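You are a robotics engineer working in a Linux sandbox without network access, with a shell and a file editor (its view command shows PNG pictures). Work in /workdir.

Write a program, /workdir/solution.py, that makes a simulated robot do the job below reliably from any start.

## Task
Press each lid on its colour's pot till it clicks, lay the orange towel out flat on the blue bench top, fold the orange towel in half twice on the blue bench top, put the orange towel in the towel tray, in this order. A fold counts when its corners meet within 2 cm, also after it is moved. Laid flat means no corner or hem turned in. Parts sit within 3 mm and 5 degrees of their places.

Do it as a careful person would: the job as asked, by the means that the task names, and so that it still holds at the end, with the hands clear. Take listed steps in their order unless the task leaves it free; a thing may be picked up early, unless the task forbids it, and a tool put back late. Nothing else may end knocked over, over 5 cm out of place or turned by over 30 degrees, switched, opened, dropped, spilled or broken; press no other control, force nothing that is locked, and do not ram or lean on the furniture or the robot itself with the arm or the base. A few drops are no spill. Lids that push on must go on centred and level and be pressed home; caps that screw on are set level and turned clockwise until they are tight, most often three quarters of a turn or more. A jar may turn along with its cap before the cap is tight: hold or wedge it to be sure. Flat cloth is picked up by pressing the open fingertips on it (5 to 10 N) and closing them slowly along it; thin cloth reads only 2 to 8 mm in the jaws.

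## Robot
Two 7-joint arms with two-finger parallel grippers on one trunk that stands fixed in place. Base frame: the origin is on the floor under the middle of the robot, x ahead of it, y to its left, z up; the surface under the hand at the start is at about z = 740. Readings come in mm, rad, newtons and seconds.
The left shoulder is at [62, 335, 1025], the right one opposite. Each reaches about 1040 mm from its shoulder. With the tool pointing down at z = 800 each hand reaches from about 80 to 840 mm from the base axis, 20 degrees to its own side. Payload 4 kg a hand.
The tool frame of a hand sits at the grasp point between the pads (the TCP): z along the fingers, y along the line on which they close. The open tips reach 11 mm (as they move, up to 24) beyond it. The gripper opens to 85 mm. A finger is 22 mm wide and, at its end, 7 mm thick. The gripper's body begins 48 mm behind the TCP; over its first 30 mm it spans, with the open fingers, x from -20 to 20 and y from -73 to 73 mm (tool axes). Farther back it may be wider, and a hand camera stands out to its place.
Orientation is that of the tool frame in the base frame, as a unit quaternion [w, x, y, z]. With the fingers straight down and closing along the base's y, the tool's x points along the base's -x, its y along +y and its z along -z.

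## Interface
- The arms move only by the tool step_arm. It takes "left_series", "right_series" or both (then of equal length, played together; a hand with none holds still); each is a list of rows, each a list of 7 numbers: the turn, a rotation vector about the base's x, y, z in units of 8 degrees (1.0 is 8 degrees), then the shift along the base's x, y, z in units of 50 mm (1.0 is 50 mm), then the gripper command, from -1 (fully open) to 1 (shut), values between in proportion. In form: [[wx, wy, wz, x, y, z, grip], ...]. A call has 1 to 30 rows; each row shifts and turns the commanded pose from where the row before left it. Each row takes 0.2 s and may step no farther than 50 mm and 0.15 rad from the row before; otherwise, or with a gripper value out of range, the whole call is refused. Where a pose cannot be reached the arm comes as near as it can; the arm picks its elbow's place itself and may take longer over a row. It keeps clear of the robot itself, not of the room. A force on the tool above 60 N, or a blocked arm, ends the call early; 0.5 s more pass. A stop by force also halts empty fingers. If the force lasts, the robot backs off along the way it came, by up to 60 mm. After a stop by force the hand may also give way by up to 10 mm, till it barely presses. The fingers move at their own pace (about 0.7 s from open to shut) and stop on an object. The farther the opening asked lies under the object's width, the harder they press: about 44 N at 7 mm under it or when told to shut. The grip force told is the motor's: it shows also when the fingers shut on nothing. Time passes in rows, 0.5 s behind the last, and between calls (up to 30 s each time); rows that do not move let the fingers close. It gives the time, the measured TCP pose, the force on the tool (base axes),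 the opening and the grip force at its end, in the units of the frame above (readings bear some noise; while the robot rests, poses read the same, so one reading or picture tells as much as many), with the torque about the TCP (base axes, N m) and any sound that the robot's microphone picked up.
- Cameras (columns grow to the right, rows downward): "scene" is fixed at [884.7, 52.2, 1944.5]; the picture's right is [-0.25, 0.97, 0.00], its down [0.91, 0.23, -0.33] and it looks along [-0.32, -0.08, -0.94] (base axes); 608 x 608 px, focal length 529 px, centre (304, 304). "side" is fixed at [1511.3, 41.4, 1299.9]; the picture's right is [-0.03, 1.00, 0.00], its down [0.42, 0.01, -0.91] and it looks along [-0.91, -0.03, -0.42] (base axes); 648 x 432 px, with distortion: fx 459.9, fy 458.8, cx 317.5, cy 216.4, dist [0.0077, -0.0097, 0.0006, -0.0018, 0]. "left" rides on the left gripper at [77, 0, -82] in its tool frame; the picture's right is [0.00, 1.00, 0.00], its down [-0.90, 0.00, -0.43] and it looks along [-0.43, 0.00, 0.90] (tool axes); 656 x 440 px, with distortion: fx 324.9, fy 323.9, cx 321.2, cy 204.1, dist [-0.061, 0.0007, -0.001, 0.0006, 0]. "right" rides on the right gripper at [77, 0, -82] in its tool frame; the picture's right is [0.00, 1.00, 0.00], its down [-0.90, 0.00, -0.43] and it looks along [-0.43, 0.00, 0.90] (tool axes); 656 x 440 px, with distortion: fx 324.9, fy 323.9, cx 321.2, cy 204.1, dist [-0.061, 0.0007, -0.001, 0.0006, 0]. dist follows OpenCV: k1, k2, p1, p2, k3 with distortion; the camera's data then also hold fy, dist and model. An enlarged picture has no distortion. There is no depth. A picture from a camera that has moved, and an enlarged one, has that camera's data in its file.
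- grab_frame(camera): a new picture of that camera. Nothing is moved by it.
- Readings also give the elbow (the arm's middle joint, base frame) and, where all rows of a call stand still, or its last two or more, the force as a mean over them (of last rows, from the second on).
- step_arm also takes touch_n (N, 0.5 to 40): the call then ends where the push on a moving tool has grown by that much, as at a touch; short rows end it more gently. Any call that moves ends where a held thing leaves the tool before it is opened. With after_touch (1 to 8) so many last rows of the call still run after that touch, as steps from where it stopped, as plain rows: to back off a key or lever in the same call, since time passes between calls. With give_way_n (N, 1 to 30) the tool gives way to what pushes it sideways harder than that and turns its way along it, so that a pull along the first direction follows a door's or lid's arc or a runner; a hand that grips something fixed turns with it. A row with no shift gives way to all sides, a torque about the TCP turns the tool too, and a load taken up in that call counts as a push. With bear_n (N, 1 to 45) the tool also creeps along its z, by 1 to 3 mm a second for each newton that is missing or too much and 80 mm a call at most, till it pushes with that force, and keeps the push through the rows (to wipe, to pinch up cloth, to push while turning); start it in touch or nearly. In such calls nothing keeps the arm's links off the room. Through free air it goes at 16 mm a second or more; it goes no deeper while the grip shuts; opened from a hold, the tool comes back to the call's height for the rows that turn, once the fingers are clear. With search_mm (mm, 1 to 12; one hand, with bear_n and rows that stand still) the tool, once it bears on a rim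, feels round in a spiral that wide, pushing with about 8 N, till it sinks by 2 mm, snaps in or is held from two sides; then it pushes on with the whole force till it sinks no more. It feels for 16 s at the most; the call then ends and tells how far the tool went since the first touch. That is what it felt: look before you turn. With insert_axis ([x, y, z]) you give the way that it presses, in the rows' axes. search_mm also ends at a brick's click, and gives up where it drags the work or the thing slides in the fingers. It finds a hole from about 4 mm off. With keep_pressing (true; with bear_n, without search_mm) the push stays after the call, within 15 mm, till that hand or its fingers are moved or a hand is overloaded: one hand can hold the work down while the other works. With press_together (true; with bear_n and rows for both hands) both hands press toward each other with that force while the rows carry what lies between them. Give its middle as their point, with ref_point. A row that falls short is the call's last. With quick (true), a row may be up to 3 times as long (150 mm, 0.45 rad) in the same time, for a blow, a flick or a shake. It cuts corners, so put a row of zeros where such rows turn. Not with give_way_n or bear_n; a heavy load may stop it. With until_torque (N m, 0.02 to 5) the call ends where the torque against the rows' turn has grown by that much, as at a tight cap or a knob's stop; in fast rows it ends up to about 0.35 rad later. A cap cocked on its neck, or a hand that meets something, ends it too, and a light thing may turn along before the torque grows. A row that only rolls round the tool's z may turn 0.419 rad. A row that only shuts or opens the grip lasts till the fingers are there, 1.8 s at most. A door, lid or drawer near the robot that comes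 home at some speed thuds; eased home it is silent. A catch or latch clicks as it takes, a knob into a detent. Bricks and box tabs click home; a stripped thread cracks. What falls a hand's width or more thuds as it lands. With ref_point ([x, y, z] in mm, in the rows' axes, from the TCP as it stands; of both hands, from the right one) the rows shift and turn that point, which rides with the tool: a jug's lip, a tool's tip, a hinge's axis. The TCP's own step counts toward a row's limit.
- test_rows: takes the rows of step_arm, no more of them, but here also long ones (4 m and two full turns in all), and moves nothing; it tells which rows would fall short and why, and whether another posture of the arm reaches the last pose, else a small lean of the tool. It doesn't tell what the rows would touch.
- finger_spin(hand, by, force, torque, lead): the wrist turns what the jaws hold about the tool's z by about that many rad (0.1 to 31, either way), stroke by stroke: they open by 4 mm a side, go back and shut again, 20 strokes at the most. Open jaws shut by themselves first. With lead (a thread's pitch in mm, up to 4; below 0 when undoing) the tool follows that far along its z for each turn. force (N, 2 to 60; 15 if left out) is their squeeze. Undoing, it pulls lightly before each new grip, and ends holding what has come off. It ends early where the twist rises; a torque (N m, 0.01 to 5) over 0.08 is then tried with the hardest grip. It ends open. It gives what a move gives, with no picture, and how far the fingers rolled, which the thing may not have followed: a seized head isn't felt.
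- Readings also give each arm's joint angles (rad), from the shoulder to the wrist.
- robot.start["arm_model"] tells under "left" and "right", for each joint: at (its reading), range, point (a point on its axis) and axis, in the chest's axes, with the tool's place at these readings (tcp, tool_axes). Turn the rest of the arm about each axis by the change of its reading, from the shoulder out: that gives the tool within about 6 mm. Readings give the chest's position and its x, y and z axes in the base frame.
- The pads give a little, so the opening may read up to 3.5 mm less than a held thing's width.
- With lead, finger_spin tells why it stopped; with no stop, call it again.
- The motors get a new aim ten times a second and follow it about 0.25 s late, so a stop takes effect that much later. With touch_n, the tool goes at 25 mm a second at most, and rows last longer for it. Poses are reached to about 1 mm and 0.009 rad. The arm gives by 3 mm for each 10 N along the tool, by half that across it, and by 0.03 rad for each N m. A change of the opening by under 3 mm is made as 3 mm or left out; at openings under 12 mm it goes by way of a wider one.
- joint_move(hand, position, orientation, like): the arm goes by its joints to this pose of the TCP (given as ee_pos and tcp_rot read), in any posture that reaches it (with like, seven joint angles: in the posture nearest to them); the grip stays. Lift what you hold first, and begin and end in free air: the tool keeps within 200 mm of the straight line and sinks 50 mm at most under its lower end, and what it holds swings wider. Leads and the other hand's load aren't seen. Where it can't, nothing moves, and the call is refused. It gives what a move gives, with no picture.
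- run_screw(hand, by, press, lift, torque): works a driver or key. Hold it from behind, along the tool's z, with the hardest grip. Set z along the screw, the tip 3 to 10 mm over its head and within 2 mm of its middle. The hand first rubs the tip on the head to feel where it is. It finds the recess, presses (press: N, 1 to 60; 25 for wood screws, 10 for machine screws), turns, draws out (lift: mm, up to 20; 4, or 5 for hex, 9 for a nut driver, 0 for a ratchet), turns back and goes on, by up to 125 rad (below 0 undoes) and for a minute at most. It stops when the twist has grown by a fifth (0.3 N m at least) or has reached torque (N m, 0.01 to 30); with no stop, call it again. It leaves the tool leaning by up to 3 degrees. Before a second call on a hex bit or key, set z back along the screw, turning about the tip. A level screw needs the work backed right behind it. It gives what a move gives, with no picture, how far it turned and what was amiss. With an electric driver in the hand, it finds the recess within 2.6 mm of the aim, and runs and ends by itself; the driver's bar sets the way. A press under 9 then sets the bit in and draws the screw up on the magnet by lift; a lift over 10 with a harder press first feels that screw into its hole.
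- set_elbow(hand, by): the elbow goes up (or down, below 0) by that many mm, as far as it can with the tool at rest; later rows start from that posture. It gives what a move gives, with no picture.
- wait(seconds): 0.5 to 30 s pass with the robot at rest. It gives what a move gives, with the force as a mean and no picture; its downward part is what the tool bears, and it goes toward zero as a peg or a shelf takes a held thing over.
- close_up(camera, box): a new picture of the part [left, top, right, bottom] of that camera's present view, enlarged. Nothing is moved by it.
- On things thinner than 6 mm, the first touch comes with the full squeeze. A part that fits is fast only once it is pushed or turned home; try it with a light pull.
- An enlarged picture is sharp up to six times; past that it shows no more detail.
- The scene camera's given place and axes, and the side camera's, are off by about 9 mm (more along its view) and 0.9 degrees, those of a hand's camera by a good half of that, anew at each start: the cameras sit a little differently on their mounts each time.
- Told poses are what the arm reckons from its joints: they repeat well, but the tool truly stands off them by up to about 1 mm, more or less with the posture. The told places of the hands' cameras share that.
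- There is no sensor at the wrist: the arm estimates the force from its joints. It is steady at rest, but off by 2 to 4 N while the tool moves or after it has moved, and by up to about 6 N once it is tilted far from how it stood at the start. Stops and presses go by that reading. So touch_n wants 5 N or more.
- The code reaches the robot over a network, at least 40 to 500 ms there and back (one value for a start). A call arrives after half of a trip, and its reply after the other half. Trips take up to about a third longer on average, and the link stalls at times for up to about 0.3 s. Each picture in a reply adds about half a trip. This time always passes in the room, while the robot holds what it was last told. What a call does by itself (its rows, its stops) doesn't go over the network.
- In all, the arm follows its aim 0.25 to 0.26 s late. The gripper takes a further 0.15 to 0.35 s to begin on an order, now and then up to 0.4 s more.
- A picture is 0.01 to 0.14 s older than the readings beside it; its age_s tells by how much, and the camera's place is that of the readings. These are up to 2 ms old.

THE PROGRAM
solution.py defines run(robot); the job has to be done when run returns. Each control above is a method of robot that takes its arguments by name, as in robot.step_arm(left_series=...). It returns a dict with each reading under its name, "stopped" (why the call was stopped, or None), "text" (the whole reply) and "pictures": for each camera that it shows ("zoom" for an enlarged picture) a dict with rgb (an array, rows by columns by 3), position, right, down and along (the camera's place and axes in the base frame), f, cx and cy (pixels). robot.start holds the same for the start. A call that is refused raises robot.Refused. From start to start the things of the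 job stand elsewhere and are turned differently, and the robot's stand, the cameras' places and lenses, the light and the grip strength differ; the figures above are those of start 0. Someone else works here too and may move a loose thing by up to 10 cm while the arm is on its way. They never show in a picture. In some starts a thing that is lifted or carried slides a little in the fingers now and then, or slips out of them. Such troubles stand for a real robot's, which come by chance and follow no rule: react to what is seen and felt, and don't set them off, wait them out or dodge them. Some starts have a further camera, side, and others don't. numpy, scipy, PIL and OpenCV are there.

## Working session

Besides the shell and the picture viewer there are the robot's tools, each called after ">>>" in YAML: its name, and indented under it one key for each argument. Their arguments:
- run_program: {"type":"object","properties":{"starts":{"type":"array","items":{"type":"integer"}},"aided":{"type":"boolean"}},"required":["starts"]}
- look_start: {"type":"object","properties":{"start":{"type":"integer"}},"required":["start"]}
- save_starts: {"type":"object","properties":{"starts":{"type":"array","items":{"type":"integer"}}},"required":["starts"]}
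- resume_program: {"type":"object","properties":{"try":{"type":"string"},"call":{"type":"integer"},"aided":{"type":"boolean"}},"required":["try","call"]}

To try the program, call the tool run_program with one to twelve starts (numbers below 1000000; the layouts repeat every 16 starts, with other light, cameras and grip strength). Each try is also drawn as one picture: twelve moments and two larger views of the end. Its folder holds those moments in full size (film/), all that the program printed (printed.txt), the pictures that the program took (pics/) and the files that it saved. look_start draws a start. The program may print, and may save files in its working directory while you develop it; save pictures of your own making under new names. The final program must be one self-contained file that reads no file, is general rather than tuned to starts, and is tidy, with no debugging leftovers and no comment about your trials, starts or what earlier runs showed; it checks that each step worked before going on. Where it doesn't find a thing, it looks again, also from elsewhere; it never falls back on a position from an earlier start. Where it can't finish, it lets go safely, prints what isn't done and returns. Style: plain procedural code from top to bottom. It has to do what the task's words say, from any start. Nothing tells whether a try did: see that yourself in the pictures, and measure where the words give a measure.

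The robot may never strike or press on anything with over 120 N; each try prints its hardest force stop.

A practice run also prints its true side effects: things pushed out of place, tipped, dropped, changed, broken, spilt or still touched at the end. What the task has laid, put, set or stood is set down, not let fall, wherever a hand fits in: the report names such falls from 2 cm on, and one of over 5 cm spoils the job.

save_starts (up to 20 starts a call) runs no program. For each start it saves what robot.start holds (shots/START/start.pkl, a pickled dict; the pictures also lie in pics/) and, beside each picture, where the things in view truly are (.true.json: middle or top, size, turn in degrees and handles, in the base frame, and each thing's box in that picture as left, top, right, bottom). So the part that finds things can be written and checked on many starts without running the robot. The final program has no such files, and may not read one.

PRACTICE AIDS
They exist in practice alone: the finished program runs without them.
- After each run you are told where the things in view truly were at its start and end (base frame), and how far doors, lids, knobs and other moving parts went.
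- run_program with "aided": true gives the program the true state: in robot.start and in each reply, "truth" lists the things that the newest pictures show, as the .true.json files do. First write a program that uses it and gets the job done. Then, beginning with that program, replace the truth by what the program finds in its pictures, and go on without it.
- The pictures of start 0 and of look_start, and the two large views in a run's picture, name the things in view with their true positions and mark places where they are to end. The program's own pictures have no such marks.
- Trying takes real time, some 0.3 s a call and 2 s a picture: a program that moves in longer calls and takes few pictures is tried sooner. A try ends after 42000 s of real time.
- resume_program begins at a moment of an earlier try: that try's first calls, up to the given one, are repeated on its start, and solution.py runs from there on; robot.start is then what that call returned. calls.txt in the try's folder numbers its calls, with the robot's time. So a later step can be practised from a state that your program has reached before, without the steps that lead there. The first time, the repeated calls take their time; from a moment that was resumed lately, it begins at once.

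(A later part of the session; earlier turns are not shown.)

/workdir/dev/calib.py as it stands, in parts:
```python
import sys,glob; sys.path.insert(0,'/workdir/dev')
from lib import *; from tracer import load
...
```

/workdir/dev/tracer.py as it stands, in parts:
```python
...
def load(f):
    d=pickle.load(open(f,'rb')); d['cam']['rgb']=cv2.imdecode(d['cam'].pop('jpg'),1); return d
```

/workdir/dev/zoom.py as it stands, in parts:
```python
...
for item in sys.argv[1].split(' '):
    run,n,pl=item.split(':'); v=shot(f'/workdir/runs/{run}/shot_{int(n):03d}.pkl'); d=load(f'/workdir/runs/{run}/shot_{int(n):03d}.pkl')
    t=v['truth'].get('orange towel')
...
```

```bash
cd /workdir && cat dev/story.py && python3 dev/story.py '038_start10[2789]' | cut -c1-260
```

```text
"""story.py RUNGLOB: the towel part of a trace, short"""
import sys,glob,re,numpy as np
for run in sorted(glob.glob('/workdir/runs/'+sys.argv[1])):
    print('==',run[14:]); t=0; n=0; on=False; tw=None; pre=None; ex=''; head=''
    for l in open(run+'/trace.txt'):
        l=l.rstrip(); m=re.search(r' t=([\d.]+)',l)
        if m: t=float(m[1])
        if re.match(r'\d+ ',l): n=int(l.split()[0]); head=l.split()[2]
        if l.startswith('     towel'): tw=np.array(eval(l[11:l.index('open')]))
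        if l.startswith('## tray'): on=True
        if not on and 'all' not in sys.argv: continue
        c=lambda x:re.sub(r'array|np.float64|\s+(?=[\s\],])|\.(?=[,\] ])|(?<=\[) +','',x)
        if l.startswith('## examine'):
            f=re.findall(r'\]\), array\(\[([^\]]*)\]',l); ex=round(max(map(float,f[0].split(','))),1) if f else None
        elif l.startswith('## pinched'):
            p=np.array(re.search(r'\[([^\]]*)\]',l)[1].split(),float); d=np.linalg.norm(tw[:,:2]-p,axis=1) if tw is not None else [0]
            w=l.split(' w ')[1].split(); print(f'   {n} t{t:.0f} pinch {l.split()[2][0]} c{np.argmin(d)}@{min(d):.0f} flaw {ex} w {w[0]} lean {w[4]} tw {w[6]}'); ex=''
        elif l.startswith('## LOST'): print(n,f't{t:.0f} LOST',re.findall(r'in (\w+)',l))
        elif l.startswith('## peaks'): print('  ',n,'peaks',re.findall(r'\), ([\d.]+), (?:np.float64\()?(-?[\d.]+)\)?, (\d+)\)',l)[:3])
        elif l.startswith('## taut'): print('  ',l[3:].split('[')[0])
        elif l.startswith('## REPORT'):
            if 'overview' in l or 'smoothed' in l: o=eval(l[l.index('[['):]); print('  ',n,l[10:l.index('[[')],[q[2] for q in o])
        elif l.startswith('## shape'):
            x=c(l[9:]); sz=re.findall(r'\[([^\]]*)\]',x)
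            if float(sz[-1].split()[0])<60 and float(x.split()[-1])<7 and x!=pre: print('      shape',x)
            pre=x
        elif l.startswith('## undist'):
            if min(eval(l[15:].replace('None','0')))<.97: print('  ',n,c(l[3:]))
        elif l.startswith(('## ACTION','## STAGE','## strip','## tray','## keeper','## strokes','REF')): print(n,f't{t:.0f}',c(l[3:])[:110])
        elif '!!' in l and 'changed by as much' not in l and 'pushes with' not in l: print('  ',n,head[:40],l.strip()[3:130])
== 038_start102
317 t535 tray [550 356] 11 [300 240]
320 t541 strip 270.0 [-270 210]
   326 overview hems 89 163 sides 150 136 diag 124 231 top 801.0 open 0.24  [1, 17, 1, 1]
326 t546 ACTION 0 []
   331 cross<travel<look right hand out of reach, approached as far as the arm can: row 12 (row 12: joint 1 at its end (1 is at the shoulder); short by 
   332 raise_elbow<travel<look<take_corner left hand out of reach, approached as far as the arm can: row 1
   333 raise_elbow<travel<look<take_corner right hand out of reach, approached as far as the arm can: row 1
   334 cross<travel<look right hand out of reach, approached as far as the arm can: row 1 (row 1: joint 1 at its end (1 is at the shoulder); short by 15
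   344 t588 pinch r c0@24 flaw 1.8 w 0.8 lean 0 tw -90
   355 t612 pinch r c0@31 flaw 1.4 w 1.9 lean 0 tw -90
360 t626 keeper right False 1.6 [0.6, 1.8]
   372 overview hems 137 174 sides 134 168 diag 274 135 top 798.0 open 0.29  [11, 1, 1, 1]
372 t657 ACTION 0 []
   381 t683 pinch l c2@34 flaw 0.4 w 2.4 lean 0 tw -3
386 t697 keeper left True 1.9 [0.6, 0.8, 3.7]
   394 t712 pinch r c1@47 flaw 0.6 w 1.9 lean 0 tw -133
   taut False 392 
   403 raise_elbow<lay_as_triangle<take_hem_by_ left hand out of reach, approached as far as the arm can: row 1
   406 peaks [('0.4', '-0.0', '357'), ('0.4', '1.0', '161'), ('0.6', '0.49', '435')]
   413 overview hems 169 117 sides 385 325 diag 407 261 top 768.0 open 0.48  [12, 1, 25, 1]
== 038_start107
145 t224 tray [454 347] 5 [300 241]
148 t229 strip 271.0 [-321 214]
   154 overview hems 81 184 sides 165 144 diag 104 245 top 800.0 open 0.24  [1, 11, 1, 1]
154 t236 ACTION 0 []
   163 t262 pinch r c3@30 flaw 1.2 w 2.4 lean 0 tw -157
168 t276 keeper right False 2.4 [0.6]
   180 overview hems 175 76 sides 58 192 diag 30 211 top 794.0 open 0.29  [3, 9, 7, 8]
180 t306 ACTION 0 []
   189 t334 pinch l c1@24 flaw 1.0 w 2.4 lean 0 tw -161
194 t349 keeper left False 2.4 [1.1]
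   202 t370 pinch r c3@37 flaw 1.1 w 3.2 lean 0 tw -173
   taut False 387 
   211 raise_elbow<lay_as_triangle<take_hem_by_ left hand out of reach, approached as far as the arm can: row 1
   214 peaks [('0.4', '0.99', '239'), ('0.5', '0.09', '308'), ('1.1', '1.0', '372')]
   222 t416 pinch r c0@21 flaw 0.3 w 2.4 lean 0 tw 174
   taut False 257 
   235 overview hems 286 287 sides 352 348 diag 456 448 top 756.0 open 0.75  [-97, -116, 1, 16]
      shape [431 -39] 2 [320.6 284.7] [12 2.4] [0.6 2.3 0.6 5.5] 1.3
235 t448 ACTION draw
   245 overview hems 292 282 sides 431 434 diag 521 517 top 754.0 open 0.98  [1, 5, 1, 14]
      shape [522 -48] -2 [430.4 288] [1.2 11.5] [1.6 5.5 2.4 3.3] 1.4
245 t472 ACTION smooth
245 t472 strokes -1 []
245 t472 strokes 1 []
   248 overview hems 292 282 sides 431 434 diag 521 517 top 754.0 open 0.98  [1, 5, 1, 14]
      shape [521 -48] -2 [430.4 288.1] [0.4 11.3] [1.5 5.1 2.3 3.6] 1.3
== 038_start108
310 t437 tray [666 263] -6 [300 240]
313 t442 strip 371.0 [-321 129]
   319 overview hems 92 192 sides 162 112 diag 112 246 top 800.0 open 0.24  [1, 18, 1, 1]
319 t447 ACTION 0 []
   328 t474 pinch r c3@27 flaw 0.6 w 2.4 lean 0 tw -172
333 t489 keeper right True 2.0 [0.4, 2.3, 2.4]
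   341 t504 pinch l c1@67 flaw 0.3 w 1.5 lean 0 tw 134
   taut False 390 
   350 raise_elbow<lay_as_triangle<take_hem_by_ right hand out of reach, approached as far as the arm can: row 1
   353 peaks [('0.4', '0.05', '328'), ('0.6', '0.97', '227'), ('1.5', '-0.6', '48')]
   361 t546 pinch l c2@25 flaw 0.6 w 2.8 lean 6 tw -178
   taut False 255 
   374 overview hems 292 289 sides 351 357 diag 457 459 top 753.0 open 0.79  [13, 1, -91, -94]
      shape [541 -92] 0 [331.9 285.4] [0.2 8.4] [3.2 0.6 1 2.6] 1.4
374 t577 ACTION draw
   384 overview hems 288 294 sides 432 435 diag 518 526 top 754.0 open 1.0  [14, 1, 1, 1]
      shape [608 -96] 0 [430.1 287.5] [2.5 2.5] [3.2 3.3 3.1 0.4] 1.9
384 t601 STAGE flat
   394 t624 pinch l c2@195 flaw  w 2.4 lean 4 tw -180
   394 t624 pinch r c3@197 flaw  w 2.0 lean 4 tw -180
   404 overview hems 296 295 sides 2 2 diag 296 295 top 752.0 open 0.51  [1, 1, 3, 2]
404 t645 STAGE fold1
      shape [507 -96] 89 [290.8 208.4] [3.5 0.1] [4.4 3.8 0.6 0.5] 1.4
   414 t670 pinch l c2@230 flaw  w 5.2 lean 0 tw 0
   414 t670 pinch r c2@129 flaw  w 2.4 lean 12 tw 180
   418 t682 pinch l c2@220 flaw  w 3.6 lean 0 tw 0
   418 t682 pinch r c2@101 flaw  w 3.6 lean 12 tw 180
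   428 overview hems 9 6 sides 25 39 diag 30 34 top 768.0 open 0.28  [4, 2, 1, 1]
428 t703 STAGE fold2
431 t706 tray [666 262] -5 [300 239]
      shape [506 -77] -1 [214.5 158.1] [10.4 24] [9.1 16.3 4 2] 3.2
431 t706 LOST ['see_to_towel', 'put_in_tray']
   437 overview hems 9 6 sides 25 39 diag 30 34 top 768.0 open 0.28  [4, 2, 1, 1]
      shape [507 -77] -1 [215.4 156.2] [9.3 23.2] [10.8 14.4 4.6 1.4] 2.6
== 038_start109
148 t220 tray [570 155] 4 [300 239]
151 t224 strip 369.0 [-421 26]
   159 overview hems 92 205 sides 159 99 diag 100 246 top 799.0 open 0.27  [1, 27, 1, 1]
159 t247 ACTION 0 []
   167 t262 pinch l c2@34 flaw 1.2 w 2.8 lean 18 tw -19
172 t278 keeper left False 2.3 [0.4, 2.0]
   183 overview hems 212 132 sides 253 94 diag 281 169 top 795.0 open 0.25  [1, 2, 33, 6]
183 t299 ACTION 0 []
   191 t321 pinch r c0@24 flaw 0.4 w 2.3 lean 0 tw -4
196 t336 keeper right True 2.3 [1.2, 1.8]
   204 t352 pinch l c2@45 flaw 1.4 w 3.2 lean 8 tw -153
   taut False 385 
   213 raise_elbow<lay_as_triangle<take_hem_by_ right hand out of reach, approached as far as the arm can: row 1
   216 peaks [('0.4', '1.0', '216'), ('1.2', '0.95', '407'), ('1.3', '0.99', '392')]
   224 t395 pinch l c1@22 flaw 0.4 w 2.3 lean 16 tw -178
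   taut False 258 
   237 overview hems 290 287 sides 349 349 diag 458 447 top 752.0 open 0.78  [-95, -92, 1, 1]
      shape [540 -191] 1 [321.1 283] [3.9 2.9] [4.7 1.8 0.7 0.6] 1.4
```

```bash
cd /workdir && ls runs/052_start105 runs/050_start105 runs/046_start105; head -5 runs/052_start105/calls.txt | cut -c1-200; wc -l runs/05[0-2]_start105/calls.txt; cut -c1-230 runs/050_start105/trace.txt | grep -v '^     towel' | head -120
```

```text
runs/046_start105:
calls.txt
film.png
printed.txt
shot_001.pkl
shot_002.pkl
shot_004.pkl
shot_008.pkl
shot_010.pkl
shot_012.pkl
shot_025.pkl
shot_026.pkl
shot_030.pkl
shot_032.pkl
shot_034.pkl
shot_043.pkl
shot_046.pkl
shot_047.pkl
shot_049.pkl
shot_050.pkl
shot_054.pkl
shot_055.pkl
shot_058.pkl
shot_062.pkl
shot_064.pkl
shot_070.pkl
shot_073.pkl
shot_074.pkl
shot_076.pkl
shot_077.pkl
shot_082.pkl
shot_083.pkl
solution.py
trace.txt

runs/050_start105:
calls.txt
film.png
printed.txt
shot_001.pkl
shot_002.pkl
shot_004.pkl
shot_008.pkl
shot_010.pkl
shot_012.pkl
shot_020.pkl
shot_021.pkl
shot_029.pkl
shot_032.pkl
shot_033.pkl
shot_035.pkl
shot_036.pkl
shot_040.pkl
shot_041.pkl
shot_044.pkl
shot_048.pkl
shot_050.pkl
shot_060.pkl
shot_061.pkl
shot_065.pkl
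shot_067.pkl
shot_077.pkl
shot_078.pkl
shot_082.pkl
shot_084.pkl
shot_090.pkl
shot_093.pkl
shot_094.pkl
shot_096.pkl
shot_097.pkl
shot_102.pkl
shot_103.pkl
solution.py
trace.txt

runs/052_start105:
calls.txt
film.png
printed.txt
shot_001.pkl
shot_002.pkl
shot_004.pkl
shot_008.pkl
shot_010.pkl
shot_012.pkl
shot_020.pkl
shot_021.pkl
shot_029.pkl
shot_032.pkl
shot_033.pkl
shot_035.pkl
shot_036.pkl
shot_040.pkl
shot_041.pkl
shot_044.pkl
shot_048.pkl
shot_050.pkl
shot_053.pkl
shot_056.pkl
shot_063.pkl
shot_064.pkl
shot_068.pkl
shot_070.pkl
shot_073.pkl
shot_076.pkl
shot_079.pkl
shot_082.pkl
shot_083.pkl
shot_085.pkl
shot_086.pkl
shot_091.pkl
shot_092.pkl
solution.py
trace.txt
1 8.0 s joint_move
2 15.7 s joint_move
3 16.6 s set_elbow
4 18.5 s step_arm
5 19.3 s step_arm
  351 runs/050_start105/calls.txt
  292 runs/051_start105/calls.txt
  340 runs/052_start105/calls.txt
  983 total
1 grab cams camer=side
2 grab cams camer=scene
3 step snap left_=1 t=424.8 real=5
     l [460.0, -4.7, 1063.6] F=[-0.9, 0.3, 0.2] w=85.3 g=0.1 q=[0.1, 0.4, -0.6, 1.4, -0.1, 1.1, 1.0]
     red pot lid ([406.0, -400.0, 783.0], 0)
     yellow pot lid ([482.0, -400.0, 783.0], 0)
     green pot lid ([558.0, -400.0, 783.0], 0)
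     purple pot lid ([634.0, -400.0, 783.0], 0)
4 grab snap camer=left
## shape [464. -88.] -90 [292.1 208. ] [3.4 0.4] [1.5 0.2 3.  6.5] 1.3
5 step cross<travel right=12 t=428.7 real=15
     r [369.7, -89.3, 807.6] F=[-0.8, 1.6, 0.2] w=40.0 g=0.1 q=[0.8, 0.5, 0.0, 2.1, 0.3, 0.4, -1.0]
6 step cross<travel left_=16 t=432.7 real=25
     l [559.0, -87.8, 806.0] F=[0.1, -0.4, -0.5] w=40.3 g=0.1 q=[0.7, 1.0, 0.0, 0.9, -0.0, 1.2, -0.7]
7 step snap<undisturbed<hover right=1 t=434.2 real=28
     r [369.3, -88.2, 807.8] F=[-0.4, 1.3, 0.1] w=40.0 g=0.1 q=[0.8, 0.5, 0.0, 2.1, 0.3, 0.4, -1.0]
8 grab snap<undisturbed<hover<pinch_both_layers camer=right
9 step snap<undisturbed<hover left_=1 t=435.2 real=31
     l [559.2, -87.7, 806.3] F=[0.3, -0.5, -0.2] w=40.3 g=0.0 q=[0.7, 1.0, 0.0, 0.9, -0.0, 1.2, -0.7]
10 grab snap<undisturbed<hover<pinch_both_layers camer=left
## undisturbed [np.float64(1.0), np.float64(1.0)]
11 step snap<pinch_both_layers<fold_again right=1 t=436.3 real=34
     r [369.3, -88.3, 807.7] F=[-0.4, 1.4, 0.1] w=40.0 g=0.1 q=[0.8, 0.5, 0.0, 2.1, 0.3, 0.4, -1.0]
12 grab snap<pinch_both_layers<fold_again camer=right
13 step cross<travel right=3 t=437.7 real=38
     r [368.1, -88.7, 807.2] F=[0.0, 2.1, -1.1] w=40.0 g=0.0 q=[0.8, 0.5, 0.0, 2.2, 0.3, 0.4, -1.0]
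14 step touch_down<pinch<pinch_both_layers right=2 t=438.7 real=40
     r [368.6, -87.4, 777.4] F=[-0.3, 2.5, -2.4] w=40.0 g=0.0 q=[0.8, 0.6, 0.1, 2.2, 0.3, 0.3, -1.1]
15 step touch_down<pinch<pinch_both_layers right=4 touch=6 t=440.3 real=53
     r [368.5, -86.9, 766.1] F=[0.7, 2.5, -0.3] w=40.3 g=0.0 q=[0.8, 0.6, 0.1, 2.2, 0.3, 0.2, -1.1]
     !! stopped in row 4 (right hand): the force on the tool changed by as much as was asked; the commanded pose now lies on the row's line, as far along as the tool got
16 step work_fingers<pinch<pinch_both_layers right=10 bear_=9 t=448.1 real=155
     r [370.5, -86.1, 767.1] F=[-3.0, 2.0, 10.5] w=5.0 g=5.1 q=[0.8, 0.6, 0.1, 2.2, 0.3, 0.2, -1.1]
17 step ease_up<pinch<pinch_both_layers right=6 t=449.9 real=177
     r [369.2, -87.3, 775.9] F=[-0.6, 2.5, -3.8] w=2.9 g=31.7 q=[0.8, 0.6, 0.1, 2.2, 0.3, 0.3, -1.1]
## pinched right [372. -88.] w 2.9 g 31.7 lean 10 twist -180
18 step pinch_both_layers<fold_again right=2 t=450.9 real=190
     r [369.1, -87.6, 788.0] F=[0.0, 3.2, -3.3] w=2.9 g=31.9 q=[0.8, 0.6, 0.1, 2.2, 0.3, 0.3, -1.0]
19 step snap<pinch_both_layers<fold_again right=1 t=451.7 real=200
     r [369.3, -87.5, 788.0] F=[-0.1, 3.1, -3.7] w=2.9 g=32.4 q=[0.8, 0.6, 0.1, 2.2, 0.3, 0.3, -1.0]
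20 grab snap<pinch_both_layers<fold_again camer=right
## drawn in [359.3614706  -87.92173149] 2 [19.8 18.9]
## REPORT lifted hems 248 243 sides 8 5 diag 251 240 top 783.0 open 0.47 [[344, -214, 1], [345, 34, 1], [342, 37, 3], [343, -206, 2]]
21 clos side_zoom<report<pinch_both_layers<fold_again camer=side box=[195, 206, 330, 296]
22 step cross<travel left_=3 t=453.2 real=221
     l [559.1, -88.1, 808.1] F=[0.2, -0.4, 0.7] w=40.3 g=0.1 q=[0.7, 1.0, 0.0, 0.9, -0.0, 1.2, -0.7]
23 step touch_down<pinch<pinch_both_layers left_=2 t=454.2 real=235
     l [557.3, -86.9, 779.6] F=[-0.6, -0.6, 1.4] w=40.3 g=0.0 q=[0.7, 1.1, 0.0, 1.0, -0.0, 1.1, -0.7]
24 step touch_down<pinch<pinch_both_layers left_=4 touch=6 t=455.9 real=258
     l [558.4, -87.8, 764.5] F=[0.1, -0.3, 1.0] w=40.3 g=0.0 q=[0.7, 1.1, 0.0, 1.0, -0.0, 1.1, -0.7]
     !! stopped in row 4 (left hand): the force on the tool changed by as much as was asked; the commanded pose now lies on the row's line, as far along as the tool got
25 step work_fingers<pinch<pinch_both_layers left_=10 bear_=9 t=464.4 real=381
     l [560.8, -88.2, 765.9] F=[-1.2, 1.6, 9.5] w=4.3 g=7.0 q=[0.7, 1.1, 0.0, 1.0, -0.0, 1.1, -0.7]
26 step ease_up<pinch<pinch_both_layers left_=6 t=466.2 real=408
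     l [559.0, -87.2, 774.7] F=[0.1, -0.2, 0.5] w=4.3 g=7.4 q=[0.7, 1.1, 0.0, 1.0, -0.0, 1.1, -0.7]
## pinched left [558. -88.] w 4.3 g 7.4 lean 0 twist 0
27 step carry<hoist<lay_folded left_=2 right=2 t=467.2 real=425
     l [559.3, -87.1, 794.3] F=[-0.7, -0.8, 0.2] w=4.3 g=7.3 q=[0.7, 1.1, 0.0, 0.9, -0.0, 1.1, -0.7]
     r [369.7, -87.7, 808.2] F=[-1.4, 3.2, -3.3] w=2.9 g=31.7 q=[0.8, 0.5, 0.0, 2.1, 0.3, 0.4, -1.0]
28 step carry<hoist<lay_folded left_=11 right=11 t=470.2 real=464
     l [557.2, 75.8, 914.9] F=[-0.6, -1.1, 1.0] w=4.3 g=7.2 q=[0.5, 0.7, 0.0, 1.3, -0.0, 1.2, -0.5]
     r [367.8, 76.3, 915.9] F=[1.0, 0.9, -4.0] w=2.9 g=31.8 q=[1.0, 0.5, -0.0, 1.6, 0.2, 0.9, -1.1]
## REPORT hanging hems 19 35 sides 15 15 diag 25 27 top 907.0 open 0.09 [[348, 55, 24], [361, 69, 23], [351, 80, 23], [352, 48, 37]]
29 clos side_zoom<report<lay_folded<fold_again camer=side box=[257, 203, 392, 293]
30 step carry<lay_folded<fold_again left_=8 right=8 t=472.5 real=494
     l [556.6, 76.4, 897.1] F=[0.1, -0.7, 1.1] w=4.3 g=6.8 q=[0.5, 0.7, 0.0, 1.3, -0.0, 1.1, -0.5]
     r [371.6, 62.9, 899.3] F=[-1.2, 3.5, -3.4] w=2.9 g=32.6 q=[0.1, 0.6, -0.7, 2.0, -0.4, 0.3, -0.3]
31 step carry<lay_folded<fold_again left_=18 right=18 t=477.0 real=554
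     l [557.5, -106.6, 783.5] F=[-0.1, -0.1, 0.0] w=4.3 g=7.1 q=[0.7, 1.1, 0.0, 0.9, -0.0, 1.2, -0.7]
     r [367.8, -106.5, 785.8] F=[0.3, 0.3, -1.4] w=2.5 g=31.9 q=[0.9, 0.6, 0.2, 2.2, 0.0, 0.2, -0.7]
## REPORT laid hems 5 21 sides 19 5 diag 3 23 top 778.0 open 0.24 [[350, 19, 3], [354, 22, 3], [349, 21, 5], [349, 0, 2]]
32 clos side_zoom<report<lay_folded<fold_again camer=side box=[238, 204, 373, 294]
33 grab report<lay_folded<fold_again camer=right
34 step leave_crease<fold_again left_=6 right=6 t=479.1 real=575
     l [557.8, -113.8, 838.0] F=[0.6, 0.2, -0.3] w=30.2 g=0.0 q=[0.7, 1.0, 0.0, 0.8, -0.0, 1.3, -0.7]
     r [368.1, -114.6, 840.6] F=[0.3, 1.4, -1.9] w=30.2 g=0.1 q=[0.9, 0.4, 0.2, 2.2, 0.0, 0.4, -0.7]
## REPORT released hems 5 20 sides 18 6 diag 4 22 top 764.0 open 0.26 [[351, 20, 3], [355, 23, 3], [350, 22, 6], [349, 2, 2]]
35 clos side_zoom<report<leave_crease<fold_again camer=side box=[238, 204, 373, 294]
36 grab report<leave_crease<fold_again camer=right
37 step cross<travel<park right=12 t=482.6 real=587
     r [391.1, -554.7, 999.8] F=[0.0, 2.0, -1.0] w=85.3 g=0.0 q=[-0.1, 0.3, 0.7, 1.7, -0.2, 1.2, 0.2]
38 step cross<travel<look left_=16 t=486.4 real=596
     l [464.5, 21.9, 1035.5] F=[-0.8, -1.3, 0.4] w=85.3 g=0.1 q=[0.0, 0.4, -0.6, 1.5, -0.1, 1.1, 1.1]
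39 step snap<look<look_down left_=1 t=487.2 real=597
     l [464.6, 22.1, 1035.7] F=[-0.6, -1.4, 0.8] w=85.3 g=0.1 q=[0.0, 0.4, -0.6, 1.5, -0.1, 1.1, 1.1]
40 grab snap<look<look_down<overview camer=left
## REPORT overview hems 5 20 sides 18 6 diag 4 22 top 764.0 open 0.26 [[351, 20, 3], [355, 23, 3], [350, 22, 6], [349, 2, 2]]
41 clos side_zoom<report<overview<fold_again camer=side box=[238, 204, 373, 294]
## STAGE fold2
42 step cross<travel<look left_=10 t=491.0 real=607
     l [550.1, 415.9, 1152.3] F=[-1.5, -0.8, 0.4] w=85.3 g=0.1 q=[-0.7, 0.5, -0.5, 1.0, -0.2, 1.7, 1.8]
43 step snap<look<look_down left_=1 t=492.5 real=611
     l [550.1, 416.0, 1152.2] F=[-1.6, -0.7, 0.3] w=85.3 g=0.1 q=[-0.7, 0.5, -0.5, 1.0, -0.2, 1.7, 1.8]
44 grab snap<look<look_down<find_tray camer=left
## tray [592. 329.] -5 [300. 240.]
## shape [455. -51.] 2 [207.7 146.1] [6.3 6.1] [3.6 2.5 1.7 2.5] 1.8
45 step cross<travel right=12 t=495.9 real=620
     r [364.3, -116.9, 816.3] F=[-1.7, 0.9, -2.8] w=40.3 g=0.0 q=[0.8, 0.5, 0.2, 2.2, 0.1, 0.3, -0.7]
46 step cross<travel left_=16 t=500.5 real=629
     l [551.3, -110.3, 815.2] F=[-1.1, -0.1, 0.3] w=40.3 g=0.1 q=[0.7, 1.1, 0.0, 0.9, 0.0, 1.2, -0.8]
47 step snap<undisturbed<hover right=1 t=501.3 real=632
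     r [364.5, -117.4, 816.5] F=[-1.8, 0.7, -2.1] w=40.3 g=0.1 q=[0.8, 0.5, 0.2, 2.2, 0.1, 0.3, -0.7]
48 grab snap<undisturbed<hover<grip_crease camer=right
49 step snap<undisturbed<hover left_=1 t=502.3 real=635
     l [551.4, -110.3, 815.3] F=[-1.1, -0.2, 0.2] w=40.3 g=0.3 q=[0.7, 1.0, 0.0, 0.9, 0.0, 1.2, -0.8]
50 grab snap<undisturbed<hover<grip_crease camer=left
## undisturbed [np.float64(1.0), np.float64(0.939)]
51 step grip_crease<put_in_tray left_=5 right=5 t=504.2 real=645
     l [552.1, -110.7, 769.7] F=[-0.2, 0.0, 1.1] w=40.3 g=0.1 q=[0.7, 1.1, 0.0, 0.9, 0.0, 1.1, -0.8]
     r [363.3, -116.6, 770.4] F=[-0.3, 1.2, -3.7] w=40.3 g=0.0 q=[0.8, 0.6, 0.2, 2.3, 0.1, 0.2, -0.7]
52 step grip_crease<put_in_tray left_=7 right=7 t=517.8 real=800
     l [552.2, -110.6, 771.4] F=[0.1, 0.3, 1.7] w=4.0 g=31.0 q=[0.7, 1.1, 0.0, 0.9, 0.0, 1.1, -0.8]
     r [363.8, -116.5, 772.1] F=[-0.4, 0.4, -3.2] w=2.5 g=28.0 q=[0.8, 0.6, 0.2, 2.3, 0.1, 0.2, -0.7]
53 step ease_up<grip_crease<put_in_tray left_=6 right=6 t=519.6 real=824
     l [552.2, -110.9, 784.9] F=[-0.5, -0.1, 0.0] w=3.6 g=30.4 q=[0.7, 1.1, 0.0, 0.9, 0.0, 1.2, -0.8]
     r [364.1, -115.9, 786.3] F=[0.3, -0.2, -3.3] w=2.5 g=28.5 q=[0.8, 0.5, 0.2, 2.2, 0.1, 0.2, -0.7]
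## pinched right [ 368. -117.] w 2.5 g 28.5 lean 10 twist -180
## pinched left [ 552. -111.] w 3.6 g 30.4 lean 0 twist 0
54 step ease_down<grip_crease<put_in_tray left_=4 right=4 t=521.1 real=846
     l [552.0, -111.2, 771.4] F=[-0.8, -0.5, 1.9] w=3.6 g=30.4 q=[0.7, 1.1, 0.0, 0.9, 0.0, 1.1, -0.8]
```

```bash
cd /workdir && cat dev/tracer.py dev/exp19.py dev/exp20.py dev/zs.py; cut -c1-200 runs/052_start105/calls.txt | tail -90
```

```text
"""Development wrapper: writes each call, its reply and the truth to trace.txt; keeps pictures with their state."""
import numpy as np, time, pickle, sys, builtins, cv2
class Trace:
    def __init__(s,robot):
        s.r=robot; s.start=robot.start; s.Refused=robot.Refused; s.f=open('trace.txt','w',buffering=1); s.n=0; s.t0=time.time(); s.state=robot.start
    def note(s,*a): s.f.write('## '+' '.join(map(str,a))+'\n')
    def __getattr__(s,name):
        def call(**kw):
            try: r=getattr(s.r,name)(**kw)
            except s.Refused as e:
                s.f.write(f'REFUSED {name} {e}\n'); raise
            s.n+=1
            opts={k:(len(v) if k.endswith('series') else v) for k,v in kw.items() if k not in('like','orientation')}
            fr=sys._getframe(1); who=[]
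            while fr and fr.f_code.co_name!='run' and len(who)<4: who.append(fr.f_code.co_name); fr=fr.f_back
            line=f"{s.n} {name[:4]} {'<'.join(w for w in who if w not in('move','<genexpr>'))} {' '.join(f'{k[:5]}={v}' for k,v in opts.items())}"
            if 'time' in r:
                s.state=r
                line+=f" t={r['time']} real={time.time()-s.t0:.0f}"
                for h in('left','right'):
                    if h+'_series' in kw or kw.get('hand')==h: line+=f"\n     {h[0]} {r[h+'_ee_pos']} F={r[h+'_ft_force']} w={r[h+'_gripper_width']} g={r[h+'_grasp_force']} q={np.round(r[h+'_joint angles'],1).tolist()}"
                ex=[l for l in r['text'].split('\n') if not l.startswith(('time','left_','right_','chest')) and 'joints allow' not in l and not l.startswith('stops so far')]
                if ex: line+='\n     !! '+' | '.join(ex)
                for t in r.get('truth',[]):
                    if t['name']=='orange towel':
                        x=f"\n     towel {np.round(t['own_corners']).astype(int).tolist()} open={t['lies_open']} top={t['top_z']}"
                        if x!=getattr(s,'__dict__').get('lt'): line+=x; s.lt=x
                    elif 'lid' in t['name']:
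                        x=(t['centre'],t['tilt'])
                        if x!=s.__dict__.get(t['name']): line+=f"\n     {t['name']} {x}"; s.__dict__[t['name']]=x
            elif name=='test_rows': line+=' '+r['text']
            for c,p in r['pictures'].items():
                q={k:v for k,v in p.items() if k!='rgb'}; q['jpg']=cv2.imencode('.png',p['rgb'])[1]
                pickle.dump(dict(mount=dict(sys._getframe(1).f_globals.get('mount',{})),cam=q,camera=kw.get('camera'),who=who,truth=r.get('truth'),state={k:v for k,v in s.state.items() if k not in('pictures','text')}),open(f'shot_{s.n:03d}.pkl','wb'))
            s.f.write(line+'\n')
            return r
        return call
def load(f):
    d=pickle.load(open(f,'rb')); d['cam']['rgb']=cv2.imdecode(d['cam'].pop('jpg'),1); return d
def log(tag,sgn):
    o=own(); f=fingertips('right'); idx=[3,0,1,2] if sgn<0 else [2,1,0,3]
    note('LOG',tag,'h',round(f[2]-740),'y',round(f[1]),'trail',[round(-sgn*(o[i][1]-f[1])) for i in idx],'z',[round(o[i][2]-740) for i in idx],'x',[round(o[i][0]) for i in idx],'most',round(max(length(p-q) for p in o for q in o)))
def go(tag,span,sgn,stations,step=20):
    for y,h in stations:
        carry(both_holding(np.array([465.,y]),h,span,0),step=step); log(tag,sgn)
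def run(robot):
    dev_start(robot,True); state['near']=321.; state['middle']=-86.5
    o0=own(); line=heading(0); hem=np.array([359.4,-88.])
    pinch(grips_from_hem(hem,line,3),10); moved('eased',o0); span=held_line()[1]
    hoist(np.array([465.,130.]),150,span,0); log('hang',-1)
    go('V1',span,-1,[(130,132),(85,120),(39,107),(-11,87),(-56,28),(-96,20),(-180,20),(-220,7)])
    state['robot'].grab_frame(camera='right')
    carry(both_holding(np.array([465.,-200]),150,span,0),step=30); log('hang',1)
    go('V4',span,1,[(-200,132),(-109,107),(-59,87),(-14,28),(26,20)])
    carry(both_holding(np.array([465.,60]),152,span,0),both_holding(np.array([465.,150]),150,span,0),{'rows':3},step=30); log('hang',-1)
    go('V2',span,-1,[(20,116),(-60,100),(-130,60),(-200,20)])
    carry(both_holding(np.array([465.,-160]),152,span,0),both_holding(np.array([465.,120]),150,span,0),{'rows':3},step=36); log('hang',-1)
    carry(both_holding(np.array([465.,30]),122,span,0),both_holding(np.array([465.,-50]),60,span,0),both_holding(np.array([465.,-110]),20,span,0),step=49); log('V5',-1)
def log(tag,sgn=-1):
    o=own(); f=fingertips('right'); idx=[3,0,1,2] if sgn<0 else [2,1,0,3]
    tr=[round(-sgn*(o[i][1]-f[1])) for i in idx]
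    note('LOG',tag,'h',round(f[2]-740),'y',round(f[1]),'trail',tr,'rel',[t-tr[3] for t in tr],'z',[round(o[i][2]-740) for i in idx],'x',[round(o[i][0]) for i in idx],'most',round(max(length(p-q) for p in o for q in o)))
def go(tag,span,sgn,stations,step=20):
    for st in stations:
        y,h=st[:2]; poses=both_holding(np.array([465.,y]),h,span,0)
        if len(st)>2:
            at=poses['right']; poses['right']=tips_pose((at[:3]+tool_axes(at)[:,2]*tip_reach(0))[:2],h,at[5],0,at[3:5]+[0,st[2]])
        carry(poses,step=step); log(tag,sgn)
def run(robot):
    dev_start(robot,True); state['near']=321.; state['middle']=-86.5
    line=heading(0); hem=np.array([359.4,-88.+4])
    for inset in (2,4,0):
        o0=own(); ok=pinch(grips_from_hem(hem,line,inset),10,least_lean=20); moved('eased',o0)
        if ok and holds_all_layers(): break
        if ok: undo_pinch(HANDS,PINCH_OPENING)
    else: return
    span=held_line()[1]
    hoist(np.array([465.,120.]),152,span,0); log('hang')
    go('P1',span,-1,[(120,138),(60,110),(20,102),(-20,92),(-50,62),(-73,32),(-80,20),(-120,20)])
    carry(both_holding(np.array([465.,-60]),120,span,0),both_holding(np.array([465.,40]),152,span,0),both_holding(np.array([465.,120]),152,span,0),{'rows':2},step=30); log('hang')
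    go('P2',span,-1,[(120,140,35),(40,108,35),(-10,92,35),(-45,62,35),(-75,32,35),(-100,22,35),(-100,20,0)])
    carry(both_holding(np.array([465.,-60]),152,span,0),both_holding(np.array([465.,-150]),152,span,0),{'rows':2},step=30); log('hang',1)
    go('P3',span,1,[(-150,138),(-60,105),(-20,92),(10,62),(40,20)])
"""zs.py RUN pattern cols width: sheet of a try's pictures"""
import sys,glob,cv2,numpy as np
fs=sorted(glob.glob(f'/workdir/runs/{sys.argv[1]}/pics/*{sys.argv[2]}*.png')); cols=int(sys.argv[3]); W=int(sys.argv[4])
if len(sys.argv)>5: fs=eval('fs['+sys.argv[5]+']')
ims=[]
for f in fs:
    im=cv2.imread(f); H=int(W*0.67); im=cv2.resize(im,(W,H),interpolation=cv2.INTER_AREA); cv2.putText(im,f.split('/')[-1],(4,16),0,.5,(0,255,255),2); ims.append(im)
while len(ims)%cols: ims.append(ims[0]*0)
cv2.imwrite('/workdir/v/a.png',np.vstack([np.hstack(ims[i:i+cols]) for i in range(0,len(ims),cols)])); print(len(fs))
251 424.8 s step_arm
252 424.9 s grab_frame
253 428.7 s step_arm
254 432.7 s step_arm
255 434.2 s step_arm
256 434.3 s grab_frame
257 435.2 s step_arm
258 435.3 s grab_frame
259 436.3 s step_arm
260 436.4 s grab_frame
261 437.7 s step_arm
262 438.7 s step_arm
263 440.3 s step_arm
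264 448.1 s step_arm
265 449.9 s step_arm
266 450.9 s step_arm
267 451.7 s step_arm
268 451.8 s grab_frame
269 452.0 s close_up
270 453.4 s step_arm
271 454.4 s step_arm
272 456.0 s step_arm
273 464.2 s step_arm
274 465.9 s step_arm
275 466.9 s step_arm
276 469.9 s step_arm
277 470.0 s close_up
278 472.2 s step_arm
279 476.7 s step_arm
280 476.8 s close_up
281 476.9 s grab_frame
282 478.8 s step_arm
283 479.0 s close_up
284 479.2 s grab_frame
285 482.5 s step_arm
286 486.3 s step_arm
287 487.1 s step_arm
288 487.1 s grab_frame
289 487.4 s close_up
290 490.8 s step_arm
291 492.4 s step_arm
292 492.5 s grab_frame
293 495.8 s step_arm
294 499.6 s step_arm
295 500.4 s step_arm
296 500.5 s grab_frame
297 501.4 s step_arm
298 501.5 s grab_frame
299 502.7 s step_arm
300 504.3 s step_arm
301 504.4 s close_up
302 507.1 s step_arm
303 508.9 s step_arm
304 509.0 s close_up
305 510.4 s step_arm
306 512.4 s step_arm
307 513.6 s step_arm
308 516.6 s step_arm
309 520.6 s step_arm
310 521.4 s step_arm
311 521.5 s grab_frame
312 521.7 s close_up
313 524.8 s step_arm
314 529.3 s step_arm
315 530.1 s step_arm
316 530.2 s grab_frame
317 531.9 s step_arm
318 532.0 s grab_frame
319 533.1 s step_arm
320 534.8 s step_arm
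321 534.8 s close_up
322 537.6 s step_arm
323 539.4 s step_arm
324 539.5 s close_up
325 540.6 s step_arm
326 545.7 s step_arm
327 545.8 s close_up
328 547.7 s step_arm
329 551.5 s step_arm
330 551.6 s close_up
331 551.7 s grab_frame
332 553.7 s step_arm
333 553.8 s close_up
334 554.0 s grab_frame
335 555.9 s step_arm
336 561.1 s step_arm
337 564.6 s step_arm
338 565.4 s step_arm
339 565.5 s grab_frame
340 565.7 s close_up
```

```bash
cd /workdir && cat > dev/pk.py <<'E'
"""pk.py RUN cols width n n n...: sheet of stored shots"""
import sys,cv2,numpy as np
sys.path.insert(0,'/workdir/dev')
from tracer import load
cols,W=int(sys.argv[2]),int(sys.argv[3]); ims=[]
for n in sys.argv[4:]:
    run=sys.argv[1]
    if ':' in n: run,n=n.split(':')
    d=load(f'/workdir/runs/{run}/shot_{int(n):03d}.pkl'); im=cv2.resize(d['cam']['rgb'][...,::-1],(W,int(W*.67)),interpolation=cv2.INTER_AREA)
    im=np.ascontiguousarray(im); cv2.putText(im,f"{n} {d['camera']} {'<'.join(d['who'][:3])}",(4,16),0,.45,(0,255,255),1); ims.append(im)
while len(ims)%cols: ims.append(ims[0]*0)
cv2.imwrite('/workdir/v/a.png',np.vstack([np.hstack(ims[i:i+cols]) for i in range(0,len(ims),cols)]))
E
python3 dev/pk.py 050_start105 3 600 32 35 33 36 48 50
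```

```text
(no output)
```

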